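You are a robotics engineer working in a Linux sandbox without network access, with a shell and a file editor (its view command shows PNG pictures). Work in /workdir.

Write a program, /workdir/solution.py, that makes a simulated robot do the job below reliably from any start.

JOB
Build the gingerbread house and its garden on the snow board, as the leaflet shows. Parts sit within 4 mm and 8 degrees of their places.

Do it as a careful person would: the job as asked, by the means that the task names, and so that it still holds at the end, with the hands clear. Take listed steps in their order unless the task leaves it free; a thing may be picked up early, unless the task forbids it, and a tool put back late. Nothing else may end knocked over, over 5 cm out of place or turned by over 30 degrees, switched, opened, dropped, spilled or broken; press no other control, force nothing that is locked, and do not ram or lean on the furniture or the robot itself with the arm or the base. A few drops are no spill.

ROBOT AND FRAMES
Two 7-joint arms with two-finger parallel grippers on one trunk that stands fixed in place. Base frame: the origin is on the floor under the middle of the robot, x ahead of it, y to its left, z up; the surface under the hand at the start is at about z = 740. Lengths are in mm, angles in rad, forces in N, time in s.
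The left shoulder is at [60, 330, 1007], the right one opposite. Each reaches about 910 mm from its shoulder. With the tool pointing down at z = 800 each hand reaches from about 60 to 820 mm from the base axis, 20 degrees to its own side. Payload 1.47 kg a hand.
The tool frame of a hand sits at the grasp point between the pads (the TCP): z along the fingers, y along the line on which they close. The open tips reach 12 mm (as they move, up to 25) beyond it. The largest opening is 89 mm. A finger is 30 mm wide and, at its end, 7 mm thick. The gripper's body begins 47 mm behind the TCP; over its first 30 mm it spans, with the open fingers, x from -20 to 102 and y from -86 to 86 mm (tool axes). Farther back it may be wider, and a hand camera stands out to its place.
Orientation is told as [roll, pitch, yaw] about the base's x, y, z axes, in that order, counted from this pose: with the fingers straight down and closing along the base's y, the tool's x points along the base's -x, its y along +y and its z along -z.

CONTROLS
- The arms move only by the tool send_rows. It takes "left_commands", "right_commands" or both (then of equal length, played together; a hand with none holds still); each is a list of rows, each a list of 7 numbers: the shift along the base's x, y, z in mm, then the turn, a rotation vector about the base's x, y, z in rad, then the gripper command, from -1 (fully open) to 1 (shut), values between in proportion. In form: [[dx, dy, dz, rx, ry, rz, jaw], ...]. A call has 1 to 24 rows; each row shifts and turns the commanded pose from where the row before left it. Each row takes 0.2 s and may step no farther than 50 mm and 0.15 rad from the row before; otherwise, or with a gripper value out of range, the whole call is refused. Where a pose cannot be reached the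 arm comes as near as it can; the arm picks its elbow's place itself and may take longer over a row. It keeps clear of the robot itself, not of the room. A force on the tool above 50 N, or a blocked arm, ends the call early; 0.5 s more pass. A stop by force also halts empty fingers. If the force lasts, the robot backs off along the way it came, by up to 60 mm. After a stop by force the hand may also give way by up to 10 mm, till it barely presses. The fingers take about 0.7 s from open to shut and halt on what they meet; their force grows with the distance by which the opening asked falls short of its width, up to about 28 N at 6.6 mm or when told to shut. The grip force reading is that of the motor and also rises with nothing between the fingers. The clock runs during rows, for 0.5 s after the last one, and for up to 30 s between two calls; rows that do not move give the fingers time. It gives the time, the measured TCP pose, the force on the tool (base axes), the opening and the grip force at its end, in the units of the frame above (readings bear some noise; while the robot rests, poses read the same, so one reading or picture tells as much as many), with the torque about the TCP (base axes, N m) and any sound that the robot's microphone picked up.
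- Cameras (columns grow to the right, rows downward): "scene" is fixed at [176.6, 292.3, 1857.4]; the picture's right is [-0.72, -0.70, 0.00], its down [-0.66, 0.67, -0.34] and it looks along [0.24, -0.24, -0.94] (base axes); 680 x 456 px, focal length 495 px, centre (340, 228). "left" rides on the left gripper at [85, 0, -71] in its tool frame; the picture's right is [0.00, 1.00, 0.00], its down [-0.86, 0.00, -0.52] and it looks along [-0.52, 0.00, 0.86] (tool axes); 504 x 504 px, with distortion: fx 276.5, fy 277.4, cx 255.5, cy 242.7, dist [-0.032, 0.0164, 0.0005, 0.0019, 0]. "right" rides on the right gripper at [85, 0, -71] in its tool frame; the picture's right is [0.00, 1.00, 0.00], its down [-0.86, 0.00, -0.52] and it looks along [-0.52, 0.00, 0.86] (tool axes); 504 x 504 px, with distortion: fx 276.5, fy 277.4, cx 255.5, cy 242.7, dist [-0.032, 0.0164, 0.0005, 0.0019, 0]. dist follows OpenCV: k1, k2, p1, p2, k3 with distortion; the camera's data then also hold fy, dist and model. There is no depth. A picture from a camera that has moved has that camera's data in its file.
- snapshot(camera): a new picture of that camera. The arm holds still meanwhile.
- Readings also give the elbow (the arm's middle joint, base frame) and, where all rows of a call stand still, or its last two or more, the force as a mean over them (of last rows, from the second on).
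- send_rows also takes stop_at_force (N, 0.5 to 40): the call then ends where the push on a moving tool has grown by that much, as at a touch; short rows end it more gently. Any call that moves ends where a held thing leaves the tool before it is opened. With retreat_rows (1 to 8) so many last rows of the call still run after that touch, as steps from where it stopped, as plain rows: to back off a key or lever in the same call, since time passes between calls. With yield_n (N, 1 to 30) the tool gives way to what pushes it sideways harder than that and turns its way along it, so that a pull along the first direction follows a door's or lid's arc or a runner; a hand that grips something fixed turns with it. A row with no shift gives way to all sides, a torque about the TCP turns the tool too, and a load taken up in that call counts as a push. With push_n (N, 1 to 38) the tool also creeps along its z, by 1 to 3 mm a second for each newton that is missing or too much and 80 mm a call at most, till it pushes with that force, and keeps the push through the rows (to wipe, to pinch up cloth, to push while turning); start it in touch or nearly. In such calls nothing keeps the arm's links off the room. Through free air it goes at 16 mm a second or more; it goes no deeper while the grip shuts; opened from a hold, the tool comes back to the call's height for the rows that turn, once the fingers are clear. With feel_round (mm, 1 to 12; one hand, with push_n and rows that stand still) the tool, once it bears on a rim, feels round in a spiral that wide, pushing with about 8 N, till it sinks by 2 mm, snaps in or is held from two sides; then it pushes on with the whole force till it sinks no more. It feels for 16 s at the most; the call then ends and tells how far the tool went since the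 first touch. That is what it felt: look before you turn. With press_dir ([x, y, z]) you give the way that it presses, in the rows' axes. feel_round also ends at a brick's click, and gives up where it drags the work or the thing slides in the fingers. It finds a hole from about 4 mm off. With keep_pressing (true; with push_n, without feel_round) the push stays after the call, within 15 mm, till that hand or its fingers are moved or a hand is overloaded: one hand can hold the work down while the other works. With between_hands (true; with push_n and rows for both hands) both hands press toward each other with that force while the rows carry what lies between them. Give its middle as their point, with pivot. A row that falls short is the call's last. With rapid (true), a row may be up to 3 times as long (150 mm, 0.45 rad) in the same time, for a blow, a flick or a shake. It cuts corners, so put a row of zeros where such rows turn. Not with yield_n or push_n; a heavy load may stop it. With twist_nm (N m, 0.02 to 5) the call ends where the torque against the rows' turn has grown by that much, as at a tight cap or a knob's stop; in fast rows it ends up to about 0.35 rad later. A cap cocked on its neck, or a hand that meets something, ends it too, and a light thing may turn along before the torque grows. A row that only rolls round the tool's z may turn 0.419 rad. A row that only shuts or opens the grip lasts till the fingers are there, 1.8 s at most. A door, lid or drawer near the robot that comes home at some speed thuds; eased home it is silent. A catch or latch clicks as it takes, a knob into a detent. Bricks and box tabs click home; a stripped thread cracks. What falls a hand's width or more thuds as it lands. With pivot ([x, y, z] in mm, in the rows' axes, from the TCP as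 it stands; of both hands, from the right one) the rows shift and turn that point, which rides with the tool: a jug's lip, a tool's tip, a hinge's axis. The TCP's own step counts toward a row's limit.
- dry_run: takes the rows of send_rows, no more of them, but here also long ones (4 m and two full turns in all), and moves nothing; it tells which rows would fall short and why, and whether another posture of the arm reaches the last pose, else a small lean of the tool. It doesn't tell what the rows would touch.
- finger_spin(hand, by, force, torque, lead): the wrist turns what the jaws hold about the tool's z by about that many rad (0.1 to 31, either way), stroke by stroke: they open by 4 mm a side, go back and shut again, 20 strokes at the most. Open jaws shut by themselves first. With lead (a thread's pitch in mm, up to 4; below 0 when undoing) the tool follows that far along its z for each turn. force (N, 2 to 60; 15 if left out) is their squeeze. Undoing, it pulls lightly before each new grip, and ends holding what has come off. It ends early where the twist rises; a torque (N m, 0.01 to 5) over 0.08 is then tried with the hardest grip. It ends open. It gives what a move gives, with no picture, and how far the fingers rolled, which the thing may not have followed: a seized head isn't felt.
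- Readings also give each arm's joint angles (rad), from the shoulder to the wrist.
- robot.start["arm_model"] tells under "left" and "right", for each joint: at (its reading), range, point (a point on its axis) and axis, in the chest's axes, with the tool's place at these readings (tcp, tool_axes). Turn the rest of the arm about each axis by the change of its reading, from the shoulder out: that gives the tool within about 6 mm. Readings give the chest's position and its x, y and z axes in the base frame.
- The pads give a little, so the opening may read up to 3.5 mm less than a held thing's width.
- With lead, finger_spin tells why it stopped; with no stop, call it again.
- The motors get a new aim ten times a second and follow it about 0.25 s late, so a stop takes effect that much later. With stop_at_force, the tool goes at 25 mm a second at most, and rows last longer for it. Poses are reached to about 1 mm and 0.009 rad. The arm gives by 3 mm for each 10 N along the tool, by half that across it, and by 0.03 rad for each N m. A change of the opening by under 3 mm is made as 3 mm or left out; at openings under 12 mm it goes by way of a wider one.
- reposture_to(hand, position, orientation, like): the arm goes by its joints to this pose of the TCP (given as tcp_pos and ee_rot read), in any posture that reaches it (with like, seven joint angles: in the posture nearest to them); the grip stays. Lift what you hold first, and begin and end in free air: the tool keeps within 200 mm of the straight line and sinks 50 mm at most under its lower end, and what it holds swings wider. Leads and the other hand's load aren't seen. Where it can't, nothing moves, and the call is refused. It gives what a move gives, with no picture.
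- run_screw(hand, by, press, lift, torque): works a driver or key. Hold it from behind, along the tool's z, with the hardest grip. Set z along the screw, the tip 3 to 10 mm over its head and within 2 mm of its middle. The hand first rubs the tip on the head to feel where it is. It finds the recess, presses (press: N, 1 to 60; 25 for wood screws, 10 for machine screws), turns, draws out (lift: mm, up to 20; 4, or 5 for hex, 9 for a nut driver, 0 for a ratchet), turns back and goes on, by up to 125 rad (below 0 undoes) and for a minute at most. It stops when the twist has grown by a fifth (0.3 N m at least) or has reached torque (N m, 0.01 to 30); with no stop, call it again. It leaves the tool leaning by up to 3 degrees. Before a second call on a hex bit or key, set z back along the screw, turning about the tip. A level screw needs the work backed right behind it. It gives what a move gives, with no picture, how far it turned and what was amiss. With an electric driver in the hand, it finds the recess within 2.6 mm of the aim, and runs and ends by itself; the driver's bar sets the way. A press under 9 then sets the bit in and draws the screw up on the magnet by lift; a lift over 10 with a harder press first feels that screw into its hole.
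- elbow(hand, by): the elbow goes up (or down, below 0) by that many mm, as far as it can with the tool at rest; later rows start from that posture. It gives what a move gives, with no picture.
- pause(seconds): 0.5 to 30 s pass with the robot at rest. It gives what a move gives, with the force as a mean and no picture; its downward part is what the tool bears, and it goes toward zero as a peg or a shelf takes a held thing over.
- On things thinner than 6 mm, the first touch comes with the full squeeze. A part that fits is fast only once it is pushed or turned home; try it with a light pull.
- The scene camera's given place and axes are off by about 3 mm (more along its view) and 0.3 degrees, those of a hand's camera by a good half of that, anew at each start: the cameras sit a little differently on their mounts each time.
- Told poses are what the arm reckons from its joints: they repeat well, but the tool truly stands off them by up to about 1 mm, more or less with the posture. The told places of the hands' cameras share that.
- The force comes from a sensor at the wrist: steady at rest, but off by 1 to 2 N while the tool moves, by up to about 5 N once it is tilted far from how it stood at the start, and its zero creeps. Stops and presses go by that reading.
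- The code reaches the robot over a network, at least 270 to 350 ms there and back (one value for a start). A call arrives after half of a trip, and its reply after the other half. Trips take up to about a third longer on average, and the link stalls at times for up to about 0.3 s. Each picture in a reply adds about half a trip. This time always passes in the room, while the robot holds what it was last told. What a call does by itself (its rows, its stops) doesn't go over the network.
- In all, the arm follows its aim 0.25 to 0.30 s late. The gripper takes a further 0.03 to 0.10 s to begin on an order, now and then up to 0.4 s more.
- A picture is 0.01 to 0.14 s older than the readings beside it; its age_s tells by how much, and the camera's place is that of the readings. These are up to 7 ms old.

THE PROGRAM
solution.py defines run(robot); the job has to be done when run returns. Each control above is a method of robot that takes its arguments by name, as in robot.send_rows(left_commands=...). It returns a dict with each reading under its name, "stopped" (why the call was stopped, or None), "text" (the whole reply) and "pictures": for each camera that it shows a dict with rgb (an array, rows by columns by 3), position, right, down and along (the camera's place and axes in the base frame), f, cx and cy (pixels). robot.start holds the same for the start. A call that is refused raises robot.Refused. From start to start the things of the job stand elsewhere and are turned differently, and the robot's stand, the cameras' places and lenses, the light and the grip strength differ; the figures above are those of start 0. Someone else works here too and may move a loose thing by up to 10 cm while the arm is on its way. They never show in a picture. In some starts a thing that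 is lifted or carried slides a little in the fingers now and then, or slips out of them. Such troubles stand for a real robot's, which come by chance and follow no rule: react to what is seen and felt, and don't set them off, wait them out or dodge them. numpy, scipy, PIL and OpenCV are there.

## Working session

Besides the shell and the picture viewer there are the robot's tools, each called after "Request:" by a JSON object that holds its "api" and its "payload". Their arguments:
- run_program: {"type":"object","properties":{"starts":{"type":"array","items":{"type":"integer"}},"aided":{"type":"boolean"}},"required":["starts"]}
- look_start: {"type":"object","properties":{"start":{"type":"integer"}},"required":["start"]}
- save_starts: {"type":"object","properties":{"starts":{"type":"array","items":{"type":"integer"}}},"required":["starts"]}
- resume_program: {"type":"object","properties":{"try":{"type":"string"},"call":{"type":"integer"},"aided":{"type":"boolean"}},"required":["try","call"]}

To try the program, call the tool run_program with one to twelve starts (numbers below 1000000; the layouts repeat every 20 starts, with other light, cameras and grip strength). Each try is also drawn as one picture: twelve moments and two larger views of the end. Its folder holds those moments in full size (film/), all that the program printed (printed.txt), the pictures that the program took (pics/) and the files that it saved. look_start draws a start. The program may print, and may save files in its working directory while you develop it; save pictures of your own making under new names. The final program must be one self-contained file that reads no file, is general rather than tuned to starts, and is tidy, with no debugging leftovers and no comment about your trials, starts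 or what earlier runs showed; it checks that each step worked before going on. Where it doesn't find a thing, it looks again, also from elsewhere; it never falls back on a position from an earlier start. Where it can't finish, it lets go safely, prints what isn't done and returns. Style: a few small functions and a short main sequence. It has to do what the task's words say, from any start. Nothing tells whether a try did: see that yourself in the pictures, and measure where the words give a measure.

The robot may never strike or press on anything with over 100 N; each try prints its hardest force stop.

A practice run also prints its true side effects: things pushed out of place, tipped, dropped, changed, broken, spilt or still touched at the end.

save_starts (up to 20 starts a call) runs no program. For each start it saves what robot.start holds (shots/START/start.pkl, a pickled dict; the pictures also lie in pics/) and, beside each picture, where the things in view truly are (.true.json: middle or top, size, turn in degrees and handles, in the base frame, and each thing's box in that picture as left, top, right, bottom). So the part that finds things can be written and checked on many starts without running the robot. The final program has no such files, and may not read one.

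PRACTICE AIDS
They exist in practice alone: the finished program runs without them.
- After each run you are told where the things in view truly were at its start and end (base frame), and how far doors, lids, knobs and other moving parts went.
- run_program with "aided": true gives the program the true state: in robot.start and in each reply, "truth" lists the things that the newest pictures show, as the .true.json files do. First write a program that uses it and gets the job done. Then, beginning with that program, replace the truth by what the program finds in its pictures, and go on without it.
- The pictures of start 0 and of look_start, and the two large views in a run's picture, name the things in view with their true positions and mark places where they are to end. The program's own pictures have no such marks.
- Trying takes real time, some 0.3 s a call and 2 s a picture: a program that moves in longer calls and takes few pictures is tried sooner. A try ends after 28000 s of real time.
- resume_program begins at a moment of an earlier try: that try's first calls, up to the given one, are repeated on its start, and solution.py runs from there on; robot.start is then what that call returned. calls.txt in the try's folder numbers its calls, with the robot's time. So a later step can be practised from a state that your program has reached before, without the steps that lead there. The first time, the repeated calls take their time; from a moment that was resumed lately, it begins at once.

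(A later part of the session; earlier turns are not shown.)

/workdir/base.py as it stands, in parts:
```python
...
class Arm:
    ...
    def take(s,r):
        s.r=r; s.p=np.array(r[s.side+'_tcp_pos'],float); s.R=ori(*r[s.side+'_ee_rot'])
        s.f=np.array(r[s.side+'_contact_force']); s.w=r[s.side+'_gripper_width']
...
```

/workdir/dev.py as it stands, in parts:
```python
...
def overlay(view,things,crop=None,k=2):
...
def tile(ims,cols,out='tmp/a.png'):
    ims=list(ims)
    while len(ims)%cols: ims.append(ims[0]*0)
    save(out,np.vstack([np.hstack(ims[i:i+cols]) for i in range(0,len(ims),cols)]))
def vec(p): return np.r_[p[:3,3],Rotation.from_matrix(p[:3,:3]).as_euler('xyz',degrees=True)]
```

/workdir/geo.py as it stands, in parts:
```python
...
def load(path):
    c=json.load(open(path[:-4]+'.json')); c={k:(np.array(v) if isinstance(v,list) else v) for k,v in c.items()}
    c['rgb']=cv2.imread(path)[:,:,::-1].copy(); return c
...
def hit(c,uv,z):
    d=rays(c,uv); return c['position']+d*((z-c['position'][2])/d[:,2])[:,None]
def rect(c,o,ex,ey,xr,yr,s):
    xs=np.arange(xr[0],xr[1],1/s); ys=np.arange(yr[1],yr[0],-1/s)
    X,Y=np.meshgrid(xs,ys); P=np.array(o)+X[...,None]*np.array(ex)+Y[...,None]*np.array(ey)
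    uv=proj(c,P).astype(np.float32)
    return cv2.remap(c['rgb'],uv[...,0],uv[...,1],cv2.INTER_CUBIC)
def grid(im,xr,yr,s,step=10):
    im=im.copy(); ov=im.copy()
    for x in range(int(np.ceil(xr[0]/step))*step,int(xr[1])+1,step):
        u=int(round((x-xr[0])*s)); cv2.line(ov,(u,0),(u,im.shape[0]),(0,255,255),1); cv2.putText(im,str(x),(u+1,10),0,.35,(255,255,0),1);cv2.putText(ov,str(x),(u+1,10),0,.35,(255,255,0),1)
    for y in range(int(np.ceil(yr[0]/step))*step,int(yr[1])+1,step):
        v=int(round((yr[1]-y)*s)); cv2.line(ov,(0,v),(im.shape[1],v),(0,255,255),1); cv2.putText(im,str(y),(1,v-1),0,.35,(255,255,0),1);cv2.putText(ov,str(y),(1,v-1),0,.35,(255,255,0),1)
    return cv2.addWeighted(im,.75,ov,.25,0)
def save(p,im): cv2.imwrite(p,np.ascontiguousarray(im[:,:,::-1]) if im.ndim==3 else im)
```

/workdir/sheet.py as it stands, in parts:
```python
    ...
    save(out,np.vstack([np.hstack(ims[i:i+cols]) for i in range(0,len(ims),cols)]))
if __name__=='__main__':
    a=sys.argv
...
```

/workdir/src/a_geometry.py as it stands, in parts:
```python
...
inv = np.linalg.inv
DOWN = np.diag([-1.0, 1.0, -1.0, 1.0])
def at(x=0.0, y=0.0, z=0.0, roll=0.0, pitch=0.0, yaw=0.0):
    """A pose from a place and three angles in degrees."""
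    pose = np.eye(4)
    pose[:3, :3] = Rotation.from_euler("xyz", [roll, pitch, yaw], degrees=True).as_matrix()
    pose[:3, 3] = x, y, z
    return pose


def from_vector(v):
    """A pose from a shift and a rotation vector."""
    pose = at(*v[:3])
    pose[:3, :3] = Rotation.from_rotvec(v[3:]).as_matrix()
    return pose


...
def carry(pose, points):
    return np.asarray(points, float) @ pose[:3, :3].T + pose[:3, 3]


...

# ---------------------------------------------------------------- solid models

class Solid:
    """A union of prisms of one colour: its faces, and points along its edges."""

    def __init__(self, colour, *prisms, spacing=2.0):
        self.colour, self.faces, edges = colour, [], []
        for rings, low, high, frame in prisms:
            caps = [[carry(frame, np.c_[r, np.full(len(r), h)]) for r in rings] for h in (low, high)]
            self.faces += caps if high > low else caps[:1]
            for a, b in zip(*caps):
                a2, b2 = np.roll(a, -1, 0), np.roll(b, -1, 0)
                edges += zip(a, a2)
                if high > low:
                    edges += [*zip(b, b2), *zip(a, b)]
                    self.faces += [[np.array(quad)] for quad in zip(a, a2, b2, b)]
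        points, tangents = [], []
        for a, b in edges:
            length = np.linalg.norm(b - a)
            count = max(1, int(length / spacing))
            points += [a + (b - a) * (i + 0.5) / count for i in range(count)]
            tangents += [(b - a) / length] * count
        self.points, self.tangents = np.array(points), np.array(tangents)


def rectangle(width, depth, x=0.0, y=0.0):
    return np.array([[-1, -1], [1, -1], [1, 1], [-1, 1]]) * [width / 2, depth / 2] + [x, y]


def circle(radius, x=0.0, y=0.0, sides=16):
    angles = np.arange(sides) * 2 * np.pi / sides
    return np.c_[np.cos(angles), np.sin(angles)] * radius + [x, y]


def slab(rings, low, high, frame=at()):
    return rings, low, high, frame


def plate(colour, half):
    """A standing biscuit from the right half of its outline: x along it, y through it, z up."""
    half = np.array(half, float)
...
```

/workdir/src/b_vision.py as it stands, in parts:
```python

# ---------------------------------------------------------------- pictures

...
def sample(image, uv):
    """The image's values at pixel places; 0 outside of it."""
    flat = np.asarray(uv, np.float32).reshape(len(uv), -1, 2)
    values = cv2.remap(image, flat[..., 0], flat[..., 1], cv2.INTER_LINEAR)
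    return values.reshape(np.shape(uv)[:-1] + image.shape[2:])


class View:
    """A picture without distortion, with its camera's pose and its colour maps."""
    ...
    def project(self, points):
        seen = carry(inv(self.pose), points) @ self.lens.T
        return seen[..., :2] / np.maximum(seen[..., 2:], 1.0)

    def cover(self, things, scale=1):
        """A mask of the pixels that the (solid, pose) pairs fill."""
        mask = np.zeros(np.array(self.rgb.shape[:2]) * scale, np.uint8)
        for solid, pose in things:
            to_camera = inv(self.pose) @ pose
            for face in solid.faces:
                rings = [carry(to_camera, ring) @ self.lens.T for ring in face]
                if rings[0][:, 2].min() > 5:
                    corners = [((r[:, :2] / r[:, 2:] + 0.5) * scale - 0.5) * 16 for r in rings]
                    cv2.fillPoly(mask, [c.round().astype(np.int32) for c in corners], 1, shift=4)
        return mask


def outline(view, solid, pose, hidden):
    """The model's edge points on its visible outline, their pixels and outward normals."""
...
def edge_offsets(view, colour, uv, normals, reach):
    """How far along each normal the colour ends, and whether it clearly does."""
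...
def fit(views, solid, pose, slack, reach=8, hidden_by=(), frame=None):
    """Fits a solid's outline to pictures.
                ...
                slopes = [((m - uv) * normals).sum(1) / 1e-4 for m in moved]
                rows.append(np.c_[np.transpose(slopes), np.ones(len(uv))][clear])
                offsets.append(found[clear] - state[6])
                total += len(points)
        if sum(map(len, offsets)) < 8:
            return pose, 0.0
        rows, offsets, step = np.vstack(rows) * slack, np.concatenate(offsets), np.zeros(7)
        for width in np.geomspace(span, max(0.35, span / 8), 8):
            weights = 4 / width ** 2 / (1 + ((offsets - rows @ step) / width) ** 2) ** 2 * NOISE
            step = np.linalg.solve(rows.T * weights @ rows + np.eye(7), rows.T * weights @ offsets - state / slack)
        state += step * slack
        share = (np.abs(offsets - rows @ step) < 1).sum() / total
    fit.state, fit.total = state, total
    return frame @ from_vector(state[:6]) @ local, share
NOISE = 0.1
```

View /workdir/tmp/a.png

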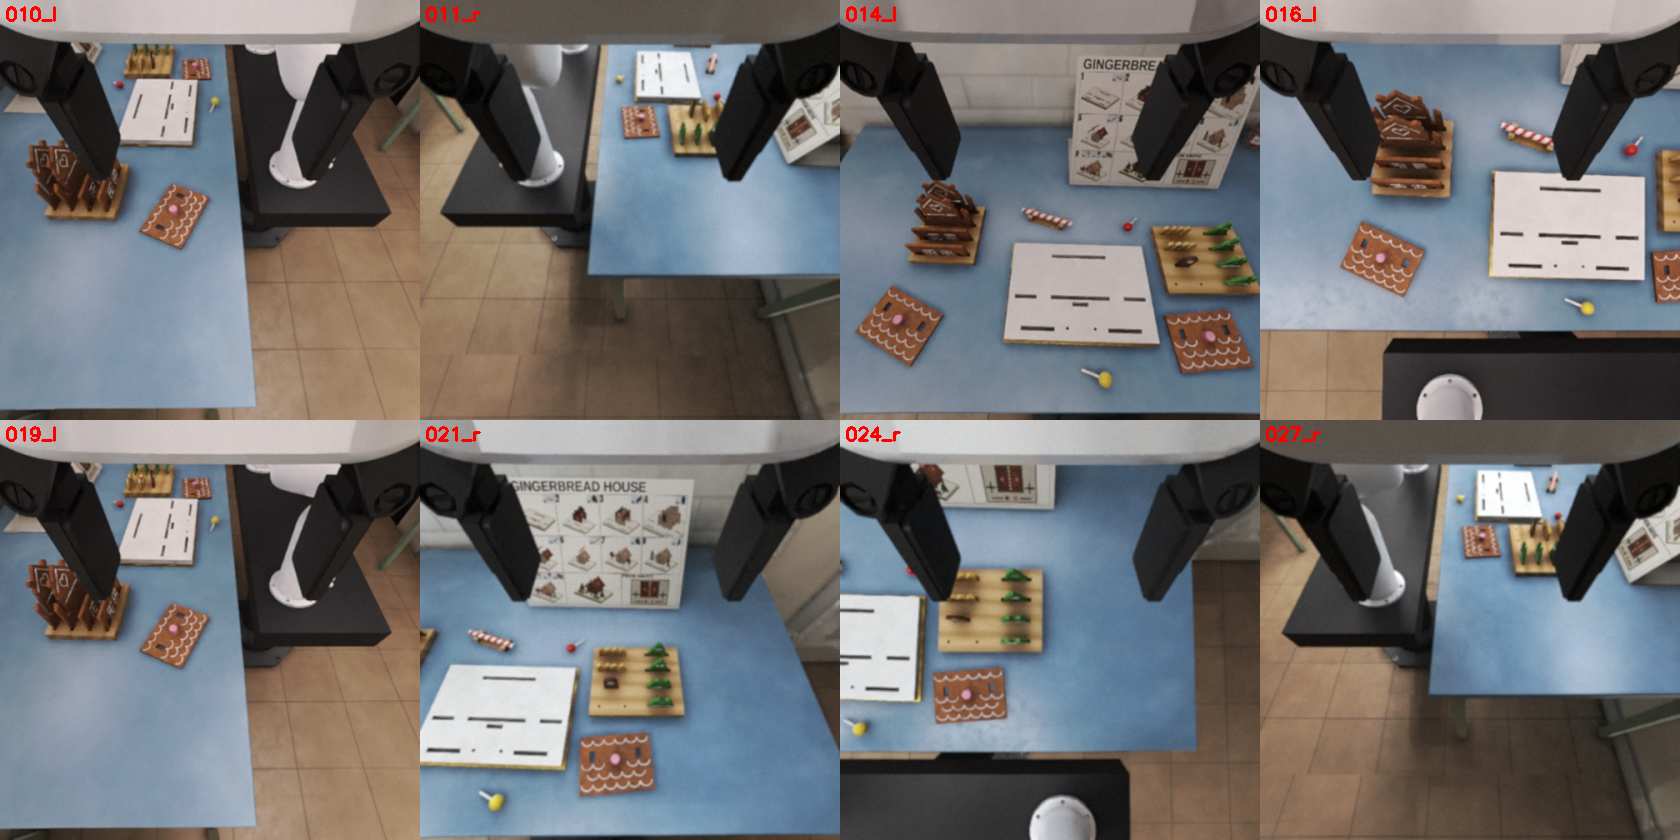

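```bash
cd /workdir
python3 - <<'E'
import re
s=open('src/a_geometry.py').read()
head=s[:s.index('# ---------------------------------------------------------------- solid models')]
head=head.replace('''def from_vector(v):
    """A pose from a shift and a rotation vector."""
    pose = at(*v[:3])
    pose[:3, :3] = Rotation.from_rotvec(v[3:]).as_matrix()
    return pose
''','''def from_vector(v):
    """A pose from a shift and a rotation vector."""
    pose = np.eye(4)
    pose[:3, :3], pose[:3, 3] = cv2.Rodrigues(np.array(v[3:], float))[0], v[:3]
    return pose
''')
body='''# ---------------------------------------------------------------- solid models

class Solid:
    """A union of prisms of one colour: its faces, points along its edges and points all over it."""

    def __init__(self, colour, *prisms, spacing=2.0):
        self.colour, self.faces, edges = colour, [], []
        for rings, low, high, frame in prisms:
            caps = [[carry(frame, np.c_[r, np.full(len(r), h)]) for r in rings] for h in (low, high)]
            self.faces += caps if high > low else caps[:1]
            for a, b in zip(*caps):
                a2, b2 = np.roll(a, -1, 0), np.roll(b, -1, 0)
                edges += zip(a, a2)
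                if high > low:
                    edges += [*zip(b, b2), *zip(a, b)]
                    self.faces += [[np.array(quad)] for quad in zip(a, a2, b2, b)]
        points, tangents = [], []
        for a, b in edges:
            length = np.linalg.norm(b - a)
            count = max(1, int(length / spacing))
            points += [a + (b - a) * (i + 0.5) / count for i in range(count)]
            tangents += [(b - a) / length] * count
        self.points, self.tangents = np.array(points), np.array(tangents)
        self.middle = (self.points.min(0) + self.points.max(0)) / 2
        shrink = np.random.default_rng(0).uniform(0, 0.8, (len(points), 1)) ** 0.5
        self.inside = self.middle + (self.points - self.middle) * shrink


def rectangle(width, depth, x=0.0, y=0.0):
    return np.array([[-1, -1], [1, -1], [1, 1], [-1, 1]]) * [width / 2, depth / 2] + [x, y]


def circle(radius, x=0.0, y=0.0, sides=16):
    angles = np.arange(sides) * 2 * np.pi / sides
    return np.c_[np.cos(angles), np.sin(angles)] * radius + [x, y]


def slab(rings, low, high, frame=at()):
    return rings, low, high, frame


def box(x0, y0, z0, x1, y1, z1):
    return slab([rectangle(x1 - x0, y1 - y0, (x0 + x1) / 2, (y0 + y1) / 2)], z0, z1)


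def plate(colour, half):
    """A standing biscuit from the right half of its outline: x along it, y through it, z up."""
    half = np.array(half, float)
    other = half[::-1][half[::-1, 0] > 0] * [-1, 1]
    return Solid(colour, slab([np.r_[half, other]], -3, 3, at(roll=90)))


def ball(colour, radius=11.0):
    heights = np.sin(np.radians(np.arange(7.5, 90, 15))) * radius
    return Solid(colour, *(slab([circle(np.sqrt(radius ** 2 - h ** 2))], -h, h) for h in heights), spacing=4)


TABLE_Z, BOARD_Z, RACK_Z = 740.0, 760.0, 758.0

GABLE = plate("ginger", [(58, 0), (60, 2), (60, 74.5), (49.3, 85), (47, 82), (47, 41), (39, 41), (39, 82),
                         (36.5, 85), (36.5, 98), (31, 103.5), (35, 109), (35.5, 115), (30, 120.5),
                         (25, 120), (19.5, 115), (0, 134.5)])
WALL = plate("ginger", [(38.7, 0), (41.2, 2.5), (41.2, 30), (48.8, 30), (48.8, 2.5), (51.3, 0), (62, 0), (62, 60)])
DOOR = plate("chocolate", [(14, 0), (16, 2), (16, 44), (14.8, 50.1), (11.3, 55.3), (6.1, 58.8), (0, 60)])
LOWER_TREE = plate("green", [(21.8, 0), (21.8, 13), (28.8, 13), (18, 32), (22.5, 32), (12, 55), (6.3, 55),
                             (3.8, 52.5), (3.8, 33.5)])
UPPER_TREE = plate("green", [(3.8, 21), (3.8, 3), (6.3, 0), (28.8, 0), (18.5, 19), (22.5, 19), (12.5, 39.5),
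                             (15.5, 39.5), (0, 68)])
FENCE = plate("wood", [(30, 0), (32, 2), (32, 36), (24, 44), (16, 36), (8, 44), (0, 36)])
ROOF = Solid("ginger", slab([rectangle(140, 100), *(rectangle(11, 17.5, x, 13.5) for x in (-45, 45))], 0, 6))
KNOB = Solid("pink", slab([circle(8.5)], 6, 23))
CANE = Solid("striped", slab([circle(6)], -65, 65, at(pitch=90)))
STICK = Solid("white", slab([circle(2.2, sides=8)], -44, -12))
SLOTS = [(121.4, 0, -22), (121.4, 0, 68), (33.4, 0, -35), (45.2, -113.2, -22), (45.2, 113.2, -22),
         (65.4, -85, -82), (65.4, 85, -82)]
BOARD = Solid("snow", slab([rectangle(298, 201, 0, -1.5), *(rectangle(w, 7.6, x, y) for w, x, y in SLOTS),
                            circle(2.8, -27, -80, 8), circle(2.8, 27, -80, 8)], 0, 0))
GARDEN_RACK = Solid("wood", box(-100, -80, -18, 100, 80, 0), spacing=4)
WALL_RACK = Solid("baked", box(-72, -78, -18, 72, 78, 0), spacing=4)
PAD = np.array([(15.7, -22), (15.7, 11), (14.4, 12.3), (-14.4, 12.3), (-15.7, 11), (-15.7, -22)])
OPEN_PADS = Solid("black", *(slab([PAD], y, y + 6.8, at(roll=90)) for y in (-52, 45.2)), spacing=1)


def fingertip(width):
    """How far the fingers reach beyond the tool point at this opening."""
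    return np.sqrt(55 ** 2 - (width / 2 - 8.9) ** 2) - 29.7


def hand_boxes(width):
    """The hand in tool axes as boxes (low corner, high corner): pads, links, body, camera and wrist."""
    y, z = width / 2, fingertip(width)
    finger = np.array([(-15.7, y, z - 35, 15.7, y + 7, z), (-9, y, z - 45, 9, y + 12.5, z - 7),
                       (-17, y, -50, 17, y + 30, z - 34), (-17, y, -75, 17, y + 49, z - 54)])
    mirrored = finger[:, [0, 4, 2, 3, 1, 5]] * [1, -1, 1, 1, -1, 1]
    body = [(-24, -50, -60, 29, 50, -46), (-37, -50, -150, 37, 50, -58), (-60, -20, -115, -37, 20, -80),
            (72, -24, -97, 110, 24, -62), (-55, -55, -300, 55, 55, -150)]
    return np.array([row for pair in zip(finger, mirrored) for row in pair] + body)
'''
open('src/a_geometry.py','w').write(head+body)
E
cat > t2.py <<'E'
from dev import *
def hand(w,skip=0): return Solid('black',*[box(*b) for b in hand_boxes(w)[skip:]],spacing=50)
ims=[]
for f,w in (('runs/004_start0/pics/011_right.png',88.8),('runs/004_start0/pics/073_left.png',66.8),('runs/004_start0/pics/075_left.png',44.8),('runs/004_start0/pics/078_left.png',22),('runs/004_start0/pics/080_left.png',7.9),('runs/004_start0/pics/082_left.png',0)):
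    v=View(load(f)); tool=v.pose@inv(at(85,0,-71,-31.13,0,90))
    m=v.cover([(hand(w),tool)]); im=(255*(v.rgb/255)**.6).astype(np.uint8)
    im[cv2.morphologyEx(m,cv2.MORPH_GRADIENT,np.ones((2,2)))>0]=(255,0,0); ims.append(im[::-1,::-1][:280])
tile(ims,3)
E
python3 t2.py
```

```text
(no output)
```

View /workdir/tmp/a.png

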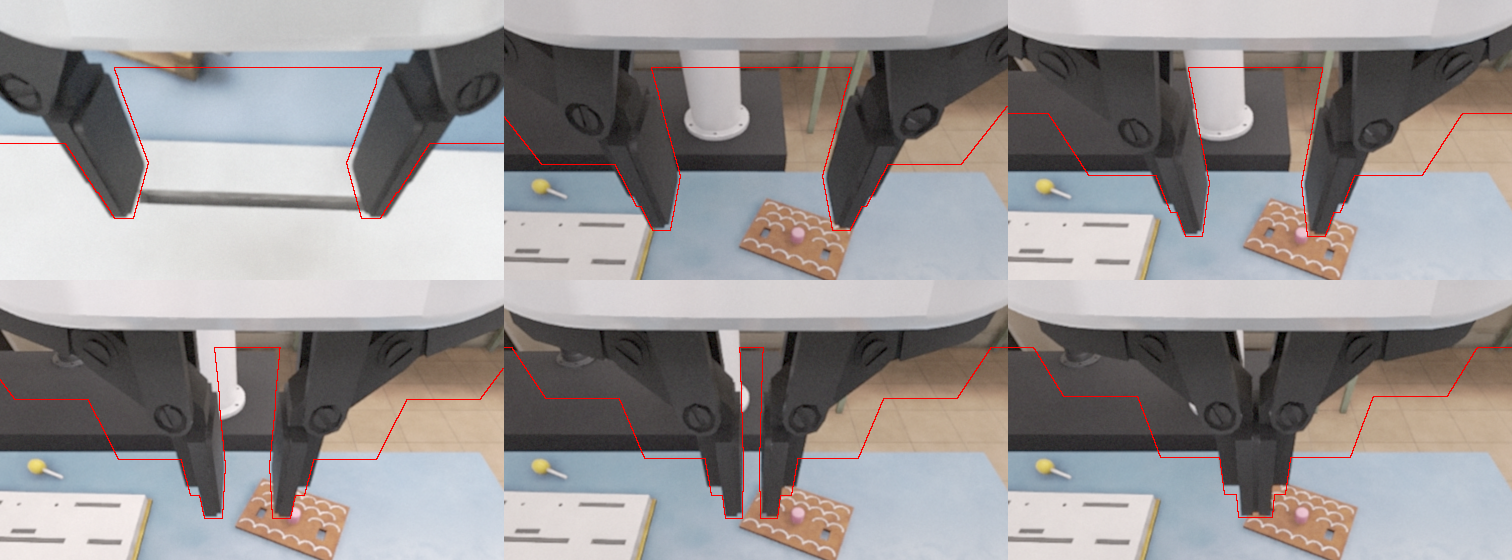

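```bash
cd /workdir && python3 - <<'E'
s=open('src/a_geometry.py').read()
s=s.replace("(-17, y, -50, 17, y + 30, z - 34), (-17, y, -75, 17, y + 49, z - 54)])","(-15, y, -50, 15, y + 22, z - 40), (-13, y, -75, 13, y + 49, z - 60)])")
s=s.replace("(-24, -50, -60, 29, 50, -46), (-37, -50, -150, 37, 50, -58)","(-24, -50, -60, 24, 50, -46), (-37, -50, -150, 37, 50, -58)")
s+='''

def hand_solid(width, first=0):
    return Solid("black", *(box(*corners) for corners in hand_boxes(width)[first:-2]), spacing=500)
'''
open('src/a_geometry.py','w').write(s)
s=open('src/b_vision.py').read()
s=s.replace("weights = 4 / width ** 2 / (1 + ((offsets - rows @ step) / width) ** 2) ** 2 * NOISE","weights = 0.4 / width ** 2 / (1 + ((offsets - rows @ step) / width) ** 2) ** 2").replace("NOISE = 0.1\n","")
s+='''

def calibrate(picture, tool):
    """The camera's offset from its told place, from where its picture shows the open pads."""
    view = View(picture)
    seen, share = fit([view], OPEN_PADS, tool, [2, 2, 3, 0, 0, 0.2], 10, [(hand_solid(89, 2), tool)], view.pose)
    return inv(view.pose) @ tool @ inv(seen) @ view.pose, share


def likeness(view, hidden, marks, places):
    """How well the picture shows the marks, for each place (x, y, yaw) of a thing."""
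    cos, sin = np.cos(places[:, 2:]), np.sin(places[:, 2:])
    scores = []
    for points, colour in marks:
        x, y, z = points.T
        world = np.stack(np.broadcast_arrays(places[:, :1] + cos * x - sin * y, places[:, 1:2] + sin * x + cos * y, z), -1)
        scores.append(sample(view.maps[colour] * (1 - hidden), view.project(world)).mean(1))
    return np.prod(np.add(scores, 0.05), 0) ** (1 / len(marks))


def search(view, hidden, marks, near, radius):
    """The best place of a thing within a radius, and its score.

    marks holds (points, colour) pairs in the thing's frame, with heights over the floor.
    """
    random = np.random.default_rng(0)
    points, colour = marks[0]
    spots = np.c_[near + random.uniform(-radius, radius, (60000, 2)), np.full(60000, points[:, 2].mean())]
    spots = spots[np.argsort(-sample(view.maps[colour] * (1 - hidden), view.project(spots).reshape(600, 100, 2)).ravel())]
    places = np.c_[spots[:1500, :2], random.uniform(-np.pi, np.pi, 1500)]
    size = np.ptp(np.vstack([p for p, _ in marks])[:, :2], axis=0).max() / 2
    for spread in (0.3, 0.2, 0.12, 0.07, 0.04, 0.02, 0.01):
        best = places[np.argsort(-likeness(view, hidden, marks, places))[:40]]
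        places = np.r_[best, np.repeat(best, 15, 0) + random.normal(0, spread, (600, 3)) * [size, size, 1]]
    return at(*best[0, :2], yaw=np.degrees(best[0, 2])), likeness(view, hidden, marks, best[:1])[0]
'''
open('src/b_vision.py','w').write(s)
E
cat > t1.py <<'E'
from dev import *
def told_tool(pic0,st,side):
    return at(*st[side+'_tcp_pos'],*np.degrees(st[side+'_ee_rot']))@DOWN
class Run:
    def __init__(s,d):
        s.d=d; s.st=pickle.load(open('/workdir/shots/%d/start.pkl'%(int(d.split('start')[1])),'rb')); s.mount={}; s.cam={}
        for side in ('left','right'):
            p=s.st['pictures'][side]; t=told_tool(p,s.st,side); s.mount[side],sh=calibrate(p,t); s.cam[side]=inv(t)@View(p,s.mount[side]).pose
            print(side,vec(s.mount[side]),sh)
    def view(s,n):
        f=glob.glob(f'{s.d}/pics/{n:03d}_*.png')[0]; side=f.split('_')[-1][:-4]; v=View(load(f),s.mount[side]); v.tool=v.pose@inv(s.cam[side]); return v
if __name__=='__main__':
  R=Run('runs/004_start0'); H=hand_solid(89)
  for n in (3,6,8,11,13,54,73,67):
    v=R.view(n); hid=[(H,v.tool)]
    p,s=fit([v],BOARD,at(415,99,760,yaw=-92),[3,3,3,.3,.3,2],hidden_by=hid)
    print(n,vec(p),round(s,2),fit.state[6].round(2),fit.total)
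    if n>20: continue
    pts,uv,nr=outline(v,BOARD,p,v.cover(hid).astype(np.float32)); o,c=edge_offsets(v,'snow',uv,nr,3)
    ray=np.c_[uv+nr*o[:,None],np.ones(len(uv))]@inv(v.lens).T; M=inv(p)@v.pose; d=ray@M[:3,:3].T; h=M[:3,3]-d*(M[2,3]/d[:,2])[:,None]
    out=[]
    for w,x,y,hh in [(*b,7.6) for b in SLOTS]+[(298,0,-1.5,201)]:
        e=[]
        for ax,val in ((0,x-w/2),(0,x+w/2),(1,y-hh/2),(1,y+hh/2)):
            m=c&(abs(pts[:,ax]-val)<.01)&(abs(pts[:,0]-x)<=w/2+.1)&(abs(pts[:,1]-y)<=hh/2+.1)
            e.append(np.median(h[m,ax]) if m.sum()>1 else np.nan)
        out.append('[x%.1f L%.1f y%.1f W%.2f]'%((e[0]+e[1])/2,e[1]-e[0],(e[2]+e[3])/2,e[3]-e[2]))
    for x in (-27,27):
        m=c&(np.hypot(pts[:,0]-x,pts[:,1]+80)<4)
        if m.sum()>5: cen=h[m].mean(0); out.append('(%.1f %.1f d%.2f)'%(*cen[:2],2*np.linalg.norm(h[m]-cen,axis=1).mean()))
    print('  ',' '.join(out))
E
python3 t1.py
```

```text
left [ 0.95 -0.6   0.67  0.    0.    0.02] 0.9090909090909091
right [ 0.1   0.74  1.08 -0.    0.   -0.01] 0.9212598425196851
3 [415.49  98.51 758.2   -0.33  -0.14 -91.71] 0.98 0.2 952
   [x0.2 L121.4 y-21.8 W6.94] [x0.0 L122.2 y68.8 W7.20] [x0.1 L33.0 y-35.0 W6.58] [x-113.6 L44.9 y-21.9 W6.96] [x113.7 L45.3 y-21.9 W7.01] [x-85.5 L65.5 y-82.3 W7.41] [x85.6 L65.4 y-82.2 W7.31] [x0.1 L297.9 y-1.5 W201.41] (-27.1 -80.1 d4.80) (27.1 -80.1 d4.80)
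6 [415.92  99.17 760.35   0.35  -0.18 -91.71] 1.0 -0.07 518
   [xnan Lnan y-22.0 W7.64] [xnan Lnan ynan Wnan] [x0.1 L33.2 y-35.0 W7.56] [xnan Lnan y-22.0 W7.59] [xnan Lnan y-22.0 W7.68] [x-85.0 L65.4 y-82.1 W7.71] [x85.1 L65.2 y-82.0 W7.73] [xnan Lnan ynan Wnan] (-27.1 -80.0 d5.41) (27.1 -80.0 d5.41)
8 [416.25 100.09 759.74   0.13  -0.21 -91.75] 0.94 -0.11 388
   [xnan Lnan y-22.0 W7.71] [xnan Lnan ynan Wnan] [x0.8 L33.4 y-35.0 W7.40] [xnan Lnan ynan Wnan] [x113.9 L45.3 y-22.0 W7.71] [xnan Lnan ynan Wnan] [x86.0 L65.3 y-82.1 W7.71] [xnan Lnan ynan Wnan] (-26.7 -80.1 d5.38) (27.4 -80.1 d5.42)
11 [415.75  99.1  759.32  -0.39  -0.09 -91.7 ] 0.87 -0.1 591
   [x-0.0 L121.8 y-22.0 W7.64] [xnan Lnan y68.6 W7.66] [x0.1 L33.2 y-35.2 W7.40] [xnan Lnan y-22.0 W7.66] [xnan Lnan y-22.0 W7.65] [x-85.1 L65.5 y-82.0 W7.69] [x85.2 L65.4 y-82.0 W7.79] [xnan Lnan ynan Wnan] (-27.0 -80.0 d5.60) (27.1 -80.0 d5.63)
13 [416.17  98.69 757.77   0.08  -0.14 -91.74] 0.96 0.01 965
   [x-0.1 L121.6 y-21.8 W7.37] [x-0.1 L121.4 y68.3 W7.09] [x0.1 L33.3 y-34.9 W7.55] [x-113.4 L45.1 y-21.9 W7.56] [x113.6 L45.1 y-22.0 W7.74] [x-85.6 L65.5 y-82.0 W7.49] [x85.5 L65.4 y-82.0 W7.59] [x0.0 L297.8 y-1.8 W201.35] (-27.1 -80.0 d5.15) (27.1 -80.1 d4.89)
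54 [414.42  98.99 759.04  -0.15   0.22 -91.99] 0.99 -0.03 417
73 [418.69  96.86 759.38  -0.29   0.11 -91.97] 0.97 0.02 512
67 [415.92  96.83 758.25  -0.19  -0.01 -91.96] 0.84 -0.09 364
```

```bash
cd /workdir && sed -i 's/p,s=fit(\[v\],BOARD,at(415,99,760,yaw=-92),\[3,3,3,.3,.3,2\],hidden_by=hid)/p,s=fit([v],BOARD,at(415,99,760,yaw=-92),[3,3,3,.3,.3,2],hidden_by=hid); p,s=fit([v],Solid("snow",slab([rectangle(2980,2000),*(rectangle(w,7.6,x,y) for w,x,y in SLOTS),circle(2.8,-27,-80,8),circle(2.8,27,-80,8)],0,0)) ,p,[3,3,3,.5,.5,2],3,hidden_by=hid)/' t1.py && sed -i 's/if rings\[0\]\[:, 2\].min() > 5:/if rings[0][:, 2].min() > 5:/' src/b_vision.py && python3 - <<'E'
import re
s=open('/workdir/t1.py').read().replace('rectangle(2980,2000)','rectangle(330,230)')
open('/workdir/t1.py','w').write(s)
E
python3 t1.py
```

```text
left [ 0.95 -0.6   0.67  0.    0.    0.02] 0.9090909090909091
right [ 0.1   0.74  1.08 -0.    0.   -0.01] 0.9212598425196851
3 [415.78  98.43 759.98  -0.22  -0.11 -91.68] 0.54 0.27 1012
   [x0.1 L120.6 y-22.0 W6.88] [x-0.1 L121.3 y68.0 W7.18] [x0.0 L32.8 y-35.1 W6.55] [x-113.0 L44.6 y-22.0 W6.92] [x112.9 L45.0 y-22.0 W6.95] [x-85.0 L65.0 y-82.0 W7.38] [x85.0 L65.0 y-82.0 W7.29] [x0.0 L296.0 y-1.9 W200.06] (-27.1 -80.0 d4.77) (27.0 -80.0 d4.82)
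6 [415.88  99.12 760.55   0.36  -0.1  -91.7 ] 0.75 -0.03 518
   [xnan Lnan y-22.0 W7.62] [xnan Lnan ynan Wnan] [x0.1 L33.2 y-35.0 W7.56] [xnan Lnan y-22.0 W7.58] [xnan Lnan y-22.0 W7.68] [x-84.9 L65.3 y-82.0 W7.70] [x85.0 L65.2 y-82.0 W7.71] [xnan Lnan ynan Wnan] (-27.1 -80.0 d5.41) (27.0 -80.0 d5.41)
8 [416.17  99.23 759.97   0.03  -0.23 -91.74] 0.62 -0.07 406
   [xnan Lnan y-22.0 W7.71] [xnan Lnan ynan Wnan] [x0.1 L33.3 y-35.0 W7.37] [xnan Lnan ynan Wnan] [x113.0 L45.2 y-22.0 W7.67] [xnan Lnan ynan Wnan] [x85.1 L65.1 y-82.0 W7.71] [xnan Lnan ynan Wnan] (-27.0 -80.0 d5.42) (27.0 -80.0 d5.45)
11 [416.02  99.07 760.19   0.    -0.09 -91.7 ] 0.89 -0.04 565
   [x-0.0 L121.2 y-22.0 W7.63] [xnan Lnan y68.0 W7.56] [x0.0 L33.1 y-35.2 W7.39] [xnan Lnan y-22.0 W7.63] [xnan Lnan y-22.0 W7.61] [x-85.0 L65.3 y-82.0 W7.71] [x85.0 L65.3 y-82.0 W7.81] [xnan Lnan ynan Wnan] (-27.0 -80.0 d5.60) (27.0 -80.0 d5.63)
13 [415.88  98.69 758.63  -0.07  -0.13 -91.74] 0.54 0.1 1015
   [x-0.1 L121.1 y-22.0 W7.34] [x-0.1 L120.9 y68.0 W7.08] [x0.1 L33.2 y-35.1 W7.53] [x-113.0 L45.0 y-22.1 W7.56] [x113.2 L45.0 y-22.1 W7.75] [x-85.2 L65.2 y-82.0 W7.48] [x85.1 L65.1 y-82.0 W7.55] [x0.0 L296.6 y-1.9 W200.89] (-27.1 -80.0 d5.13) (27.1 -80.1 d4.87)
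54 [414.67  99.46 759.21  -0.11   0.32 -91.98] 0.44 -0.03 448
73 [418.38  96.7  758.74  -0.38   0.   -91.87] 0.52 0.02 536
67 [416.17  92.57 758.26   0.23   0.23 -91.92] 0.51 -0.49 409
```

```bash
cd /workdir && python3 - <<'E'
s=open('src/a_geometry.py').read()
s=s.replace('''SLOTS = [(121.4, 0, -22), (121.4, 0, 68), (33.4, 0, -35), (45.2, -113.2, -22), (45.2, 113.2, -22),
         (65.4, -85, -82), (65.4, 85, -82)]''','''SLOTS = [(121.2, 0, -22), (121.2, 0, 68), (33.2, 0, -35), (45.2, -113, -22), (45.2, 113, -22),
         (65.2, -85, -82), (65.2, 85, -82)]''').replace("rectangle(298, 201, 0, -1.5)","rectangle(296, 200, 0, -2)")
open('src/a_geometry.py','w').write(s)
E
cat > t3.py <<'E'
from t1 import *
R=Run('runs/004_start0'); H=hand_solid(89)
rack=at(547,405.5,758,yaw=-92)
parts=[(WALL,at(0,-57,-11)),(WALL,at(0,-19,-11)),(GABLE,at(0,19,-11)),(GABLE,at(0,57,-11))]
ims=[]
for n,w in ((49,89),(54,89),(63,89),(67,89),(73,67),(78,22)):
    v=R.view(n); hid=[(hand_solid(w),v.tool)]
    p,s=fit([v],WALL_RACK,rack,[3,3,1,.1,.1,2],hidden_by=hid+[(a,rack@b) for a,b in parts])
    pts,uv,nr=outline(v,WALL_RACK,p,v.cover(hid+[(a,rack@b) for a,b in parts]).astype(np.float32)); o,c=edge_offsets(v,'baked',uv,nr,10)
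    d=np.linalg.norm(carry(inv(v.pose)@p,pts),axis=1)/277
    print(n,vec(p),round(s,2),[ (ax,val,z,np.median((o*d)[m]).round(1)) for ax,val in ((0,-72),(0,72),(1,-78),(1,78)) for z in (0,-18) for m in [c&(pts[:,ax]==val)&(pts[:,2]==z)] if m.sum()>4])
    th=[(WALL_RACK,p,hid)]
    for a,b in parts:
        q,s=fit([v],a,rack@b,[2,2,.5,.5,.5,1],4,hidden_by=hid+[(a2,rack@b2) for a2,b2 in parts if b2 is not b]); th.append((a,q,hid))
        print('    ',vec(inv(rack)@q),round(s,2),fit.total)
    ims.append(overlay(v,th,(102,0,402,350),2))
tile(ims,3)
E
python3 t3.py
```

```text
left [ 0.95 -0.6   0.67  0.    0.    0.02] 0.9090909090909091
right [ 0.1   0.74  1.08 -0.    0.   -0.01] 0.9212598425196851
49 [548.23 402.87 758.33  -0.     0.   -91.95] 0.74 [(0, -72, 0, np.float64(5.4)), (0, 72, 0, np.float64(-0.0)), (1, -78, -18, np.float64(-0.0))]
     [ -0.27 -56.8  -10.75   0.06   0.04   0.02] 0.47 167
     [ -0.26 -18.61 -11.01  -0.02  -0.01   0.  ] 0.35 23
     [ -0.16  18.84 -11.52   0.05  -0.03   0.25] 0.95 62
     [  0.  57. -11.   0.   0.   0.] 0.0 62
54 [548.85 402.21 758.03   0.     0.   -91.88] 0.65 [(0, -72, 0, np.float64(7.4)), (0, 72, 0, np.float64(-0.0)), (1, -78, 0, np.float64(-0.4)), (1, 78, 0, np.float64(-5.0))]
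     [  0.15 -58.24 -10.94   0.17  -0.05  -0.23] 0.51 215
     [ -0.11 -19.78 -10.92   0.19  -0.1   -0.06] 0.7 220
     [ -0.99  17.49 -11.    -0.45   0.18   0.29] 0.57 239
     [ -0.31  55.87 -10.5   -0.26  -0.04   0.09] 0.67 273
63 [544.42 403.63 757.84   0.     0.   -92.02] 0.67 [(0, -72, 0, np.float64(2.9)), (0, 72, -18, np.float64(-0.0)), (1, -78, 0, np.float64(-1.2)), (1, 78, 0, np.float64(-0.2))]
     [  2.01 -57.36 -11.08  -0.1    0.15  -0.04] 0.59 207
     [  1.61 -19.34 -11.01  -0.18   0.02  -0.06] 0.43 207
     [  0.98  19.62 -11.02   0.21   0.24  -0.  ] 0.64 416
     [  1.89  57.02 -11.15  -0.12   0.07   0.21] 0.65 234
67 [546.45 407.27 758.14   0.     0.   -91.97] 0.77 [(0, -72, 0, np.float64(-0.0)), (0, 72, 0, np.float64(6.2)), (1, 78, -18, np.float64(-0.0))]
     [  1.32 -57.26 -11.01   0.02   0.08   0.1 ] 0.0 61
     [  0. -19. -11.   0.   0.   0.] 0.0 61
     [  0.69  20.49 -11.39  -0.29   0.22   0.67] 0.82 79
     [  1.12  59.07 -11.44  -0.03  -0.04   0.23] 0.46 149
73 [547.   407.05 758.04   0.     0.   -91.84] 0.72 [(0, -72, 0, np.float64(-0.0)), (0, 72, 0, np.float64(7.2)), (1, 78, 0, np.float64(0.0))]
     [  1.97 -54.49 -11.09  -0.06  -0.07  -0.07] 0.53 228
     [  1.97 -16.51 -10.95  -0.06   0.06  -0.05] 0.53 212
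     [  1.07  22.24 -10.97   0.35   0.09   0.17] 0.49 238
     [  1.65  59.18 -10.82  -0.36  -0.05   0.14] 0.54 235
78 [547.   407.06 758.04   0.     0.   -91.83] 0.72 [(0, -72, 0, np.float64(0.0)), (0, 72, 0, np.float64(7.2)), (1, 78, 0, np.float64(0.0))]
     [  1.84 -54.62 -11.06  -0.2    0.05  -0.06] 0.54 227
     [  1.69 -16.6  -10.94  -0.23   0.09   0.13] 0.51 213
     [  1.07  22.36 -11.     0.43   0.11   0.14] 0.45 238
     [  1.53  58.96 -10.97  -0.49  -0.11   0.06] 0.58 239
```

View /workdir/tmp/a.png

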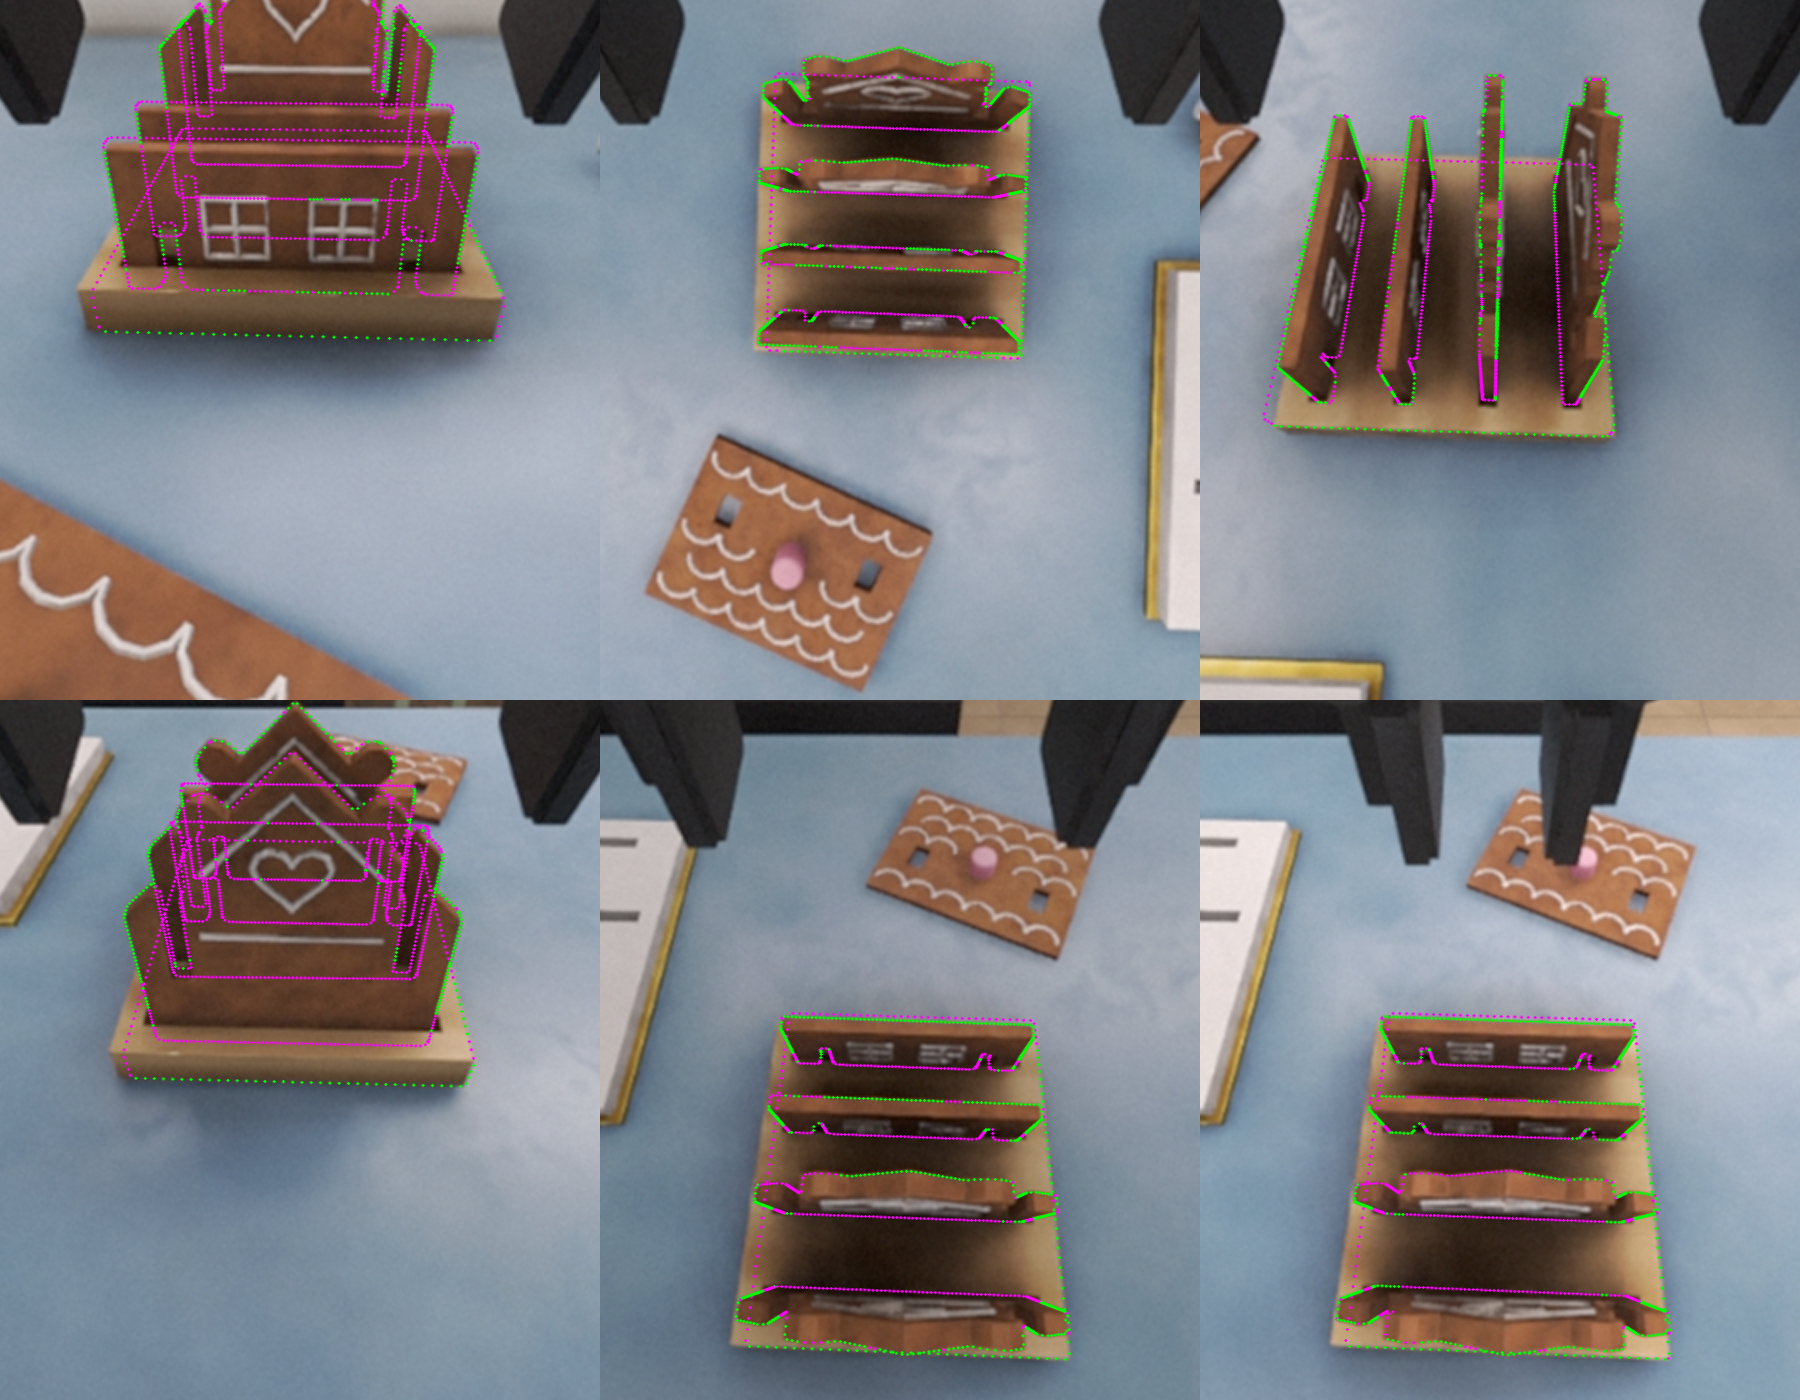

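```bash
cd /workdir && python3 - <<'E'
import json,glob
seen=set()
for f in sorted(glob.glob('runs/*/pics/*.true.json')+glob.glob('shots/*/pics/*.true.json')):
    for t in json.load(open(f))['things']:
        if not any(k in t['name'] for k in ('gable','side wall','tree','fence','door','roof','lolli','board')):
            key=(f.split('/')[1],t['name'])
            if key not in seen: seen.add(key); print(key,{k:v for k,v in t.items() if k not in('name','box')})
E
ls runs/011_start0; grep -h "candy\|leaflet" runs/00[4-9]*/printed.txt | head -5 | cut -c1-600
```

```text
calls.txt
film
film.png
pics
printed.txt
solution.py
[{'name': 'snow board', 'centre': [415.0, 99.0, 750.0], 'size': [306.0, 210.0, 20.0], 'yaw': -92.0, 'tilt': 0, 'foot_top_z': [740.0, 760.0]}, {'name': 'gable wall', 'centre': [521.0, 59.0, 991.0], 'size': [120.0, 7.0, 135.0], 'yaw': -180.0, 'tilt': 0, 'foot_top_z': [923.0, 1058.0]}, {'name': 'gable wall', 'centre': [604.0, 404.0, 814.0], 'size': [120.0, 7.0, 135.0], 'yaw': -92.0, 'tilt': 0, 'foot_top_z': [747.0, 882.0]}, {'name': 'chocolate door panel', 'centre': [465.0, -135.0, 777.0], 'size': [32.0, 7.0, 60.0], 'yaw': -90.0, 'tilt': 0, 'foot_top_z': [747.0, 807.0]}, {'name': 'lower tree piec
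[{'name': 'snow board', 'centre': [415.0, 99.0, 750.0], 'size': [306.0, 210.0, 20.0], 'yaw': -92.0, 'tilt': 0, 'foot_top_z': [740.0, 760.0]}, {'name': 'gable wall', 'centre': [566.0, 405.0, 814.0], 'size': [120.0, 7.0, 135.0], 'yaw': -92.0, 'tilt': 0, 'foot_top_z': [747.0, 882.0]}, {'name': 'gable wall', 'centre': [604.0, 404.0, 814.0], 'size': [120.0, 7.0, 135.0], 'yaw': -92.0, 'tilt': 0, 'foot_top_z': [747.0, 882.0]}, {'name': 'chocolate door panel', 'centre': [465.0, -135.0, 777.0], 'size': [32.0, 7.0, 60.0], 'yaw': -90.0, 'tilt': 0, 'foot_top_z': [747.0, 807.0]}, {'name': 'lower tree piece
```

```bash
cd /workdir && grep -ho "{'name': '\(candy\|leaflet\|garden\|wall rack\|[a-z]* rack\)[^}]*}" runs/0*/printed.txt | sort | uniq | head; python3 - <<'E'
from t1 import *
from geo import rect,grid,hit
c=load('runs/011_start0/pics/021_right.png')
# leaflet corners seen in the picture (rotated sheet coords -> px)
for name,(u,v) in dict(bl=(528-420,605-420),br=(678-420,608-420),tr=(693-420,480-420)).items():
    uv=[503-u*1.2,503-v*1.2]; print(name,[hit(c,[uv],z)[0].round(0) for z in (740,1005)])
ims=[]
for f in ('056_left','059_left'):
    c=load(f'runs/004_start0/pics/{f}.png'); ims.append(grid(rect(c,(0,0,750),(0,-1,0),(1,0,0),(-250,-70),(530,670),4),(-250,-70),(530,670),4))
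save('tmp/a.png',np.hstack(ims))
E
```

```text
{'name': 'candy stick', 'centre': [590.0, 170.0, 758.0], 'size': [12.0, 12.0, 130.0], 'yaw': 161.0, 'tilt': 90, 'foot_top_z': [751.0, 764.0]}
{'name': 'garden rack', 'centre': [484.0, -190.0, 749.0], 'size': [200.0, 160.0, 18.0], 'yaw': -90.0, 'tilt': 0, 'foot_top_z': [740.0, 758.0]}
bl [array([708., 108., 740.]), array([ 491.,  -36., 1005.])]
br [array([ 696., -317.,  740.]), array([ 485., -240., 1005.])]
tr [array([1428., -477.,  740.]), array([ 837., -317., 1005.])]
```

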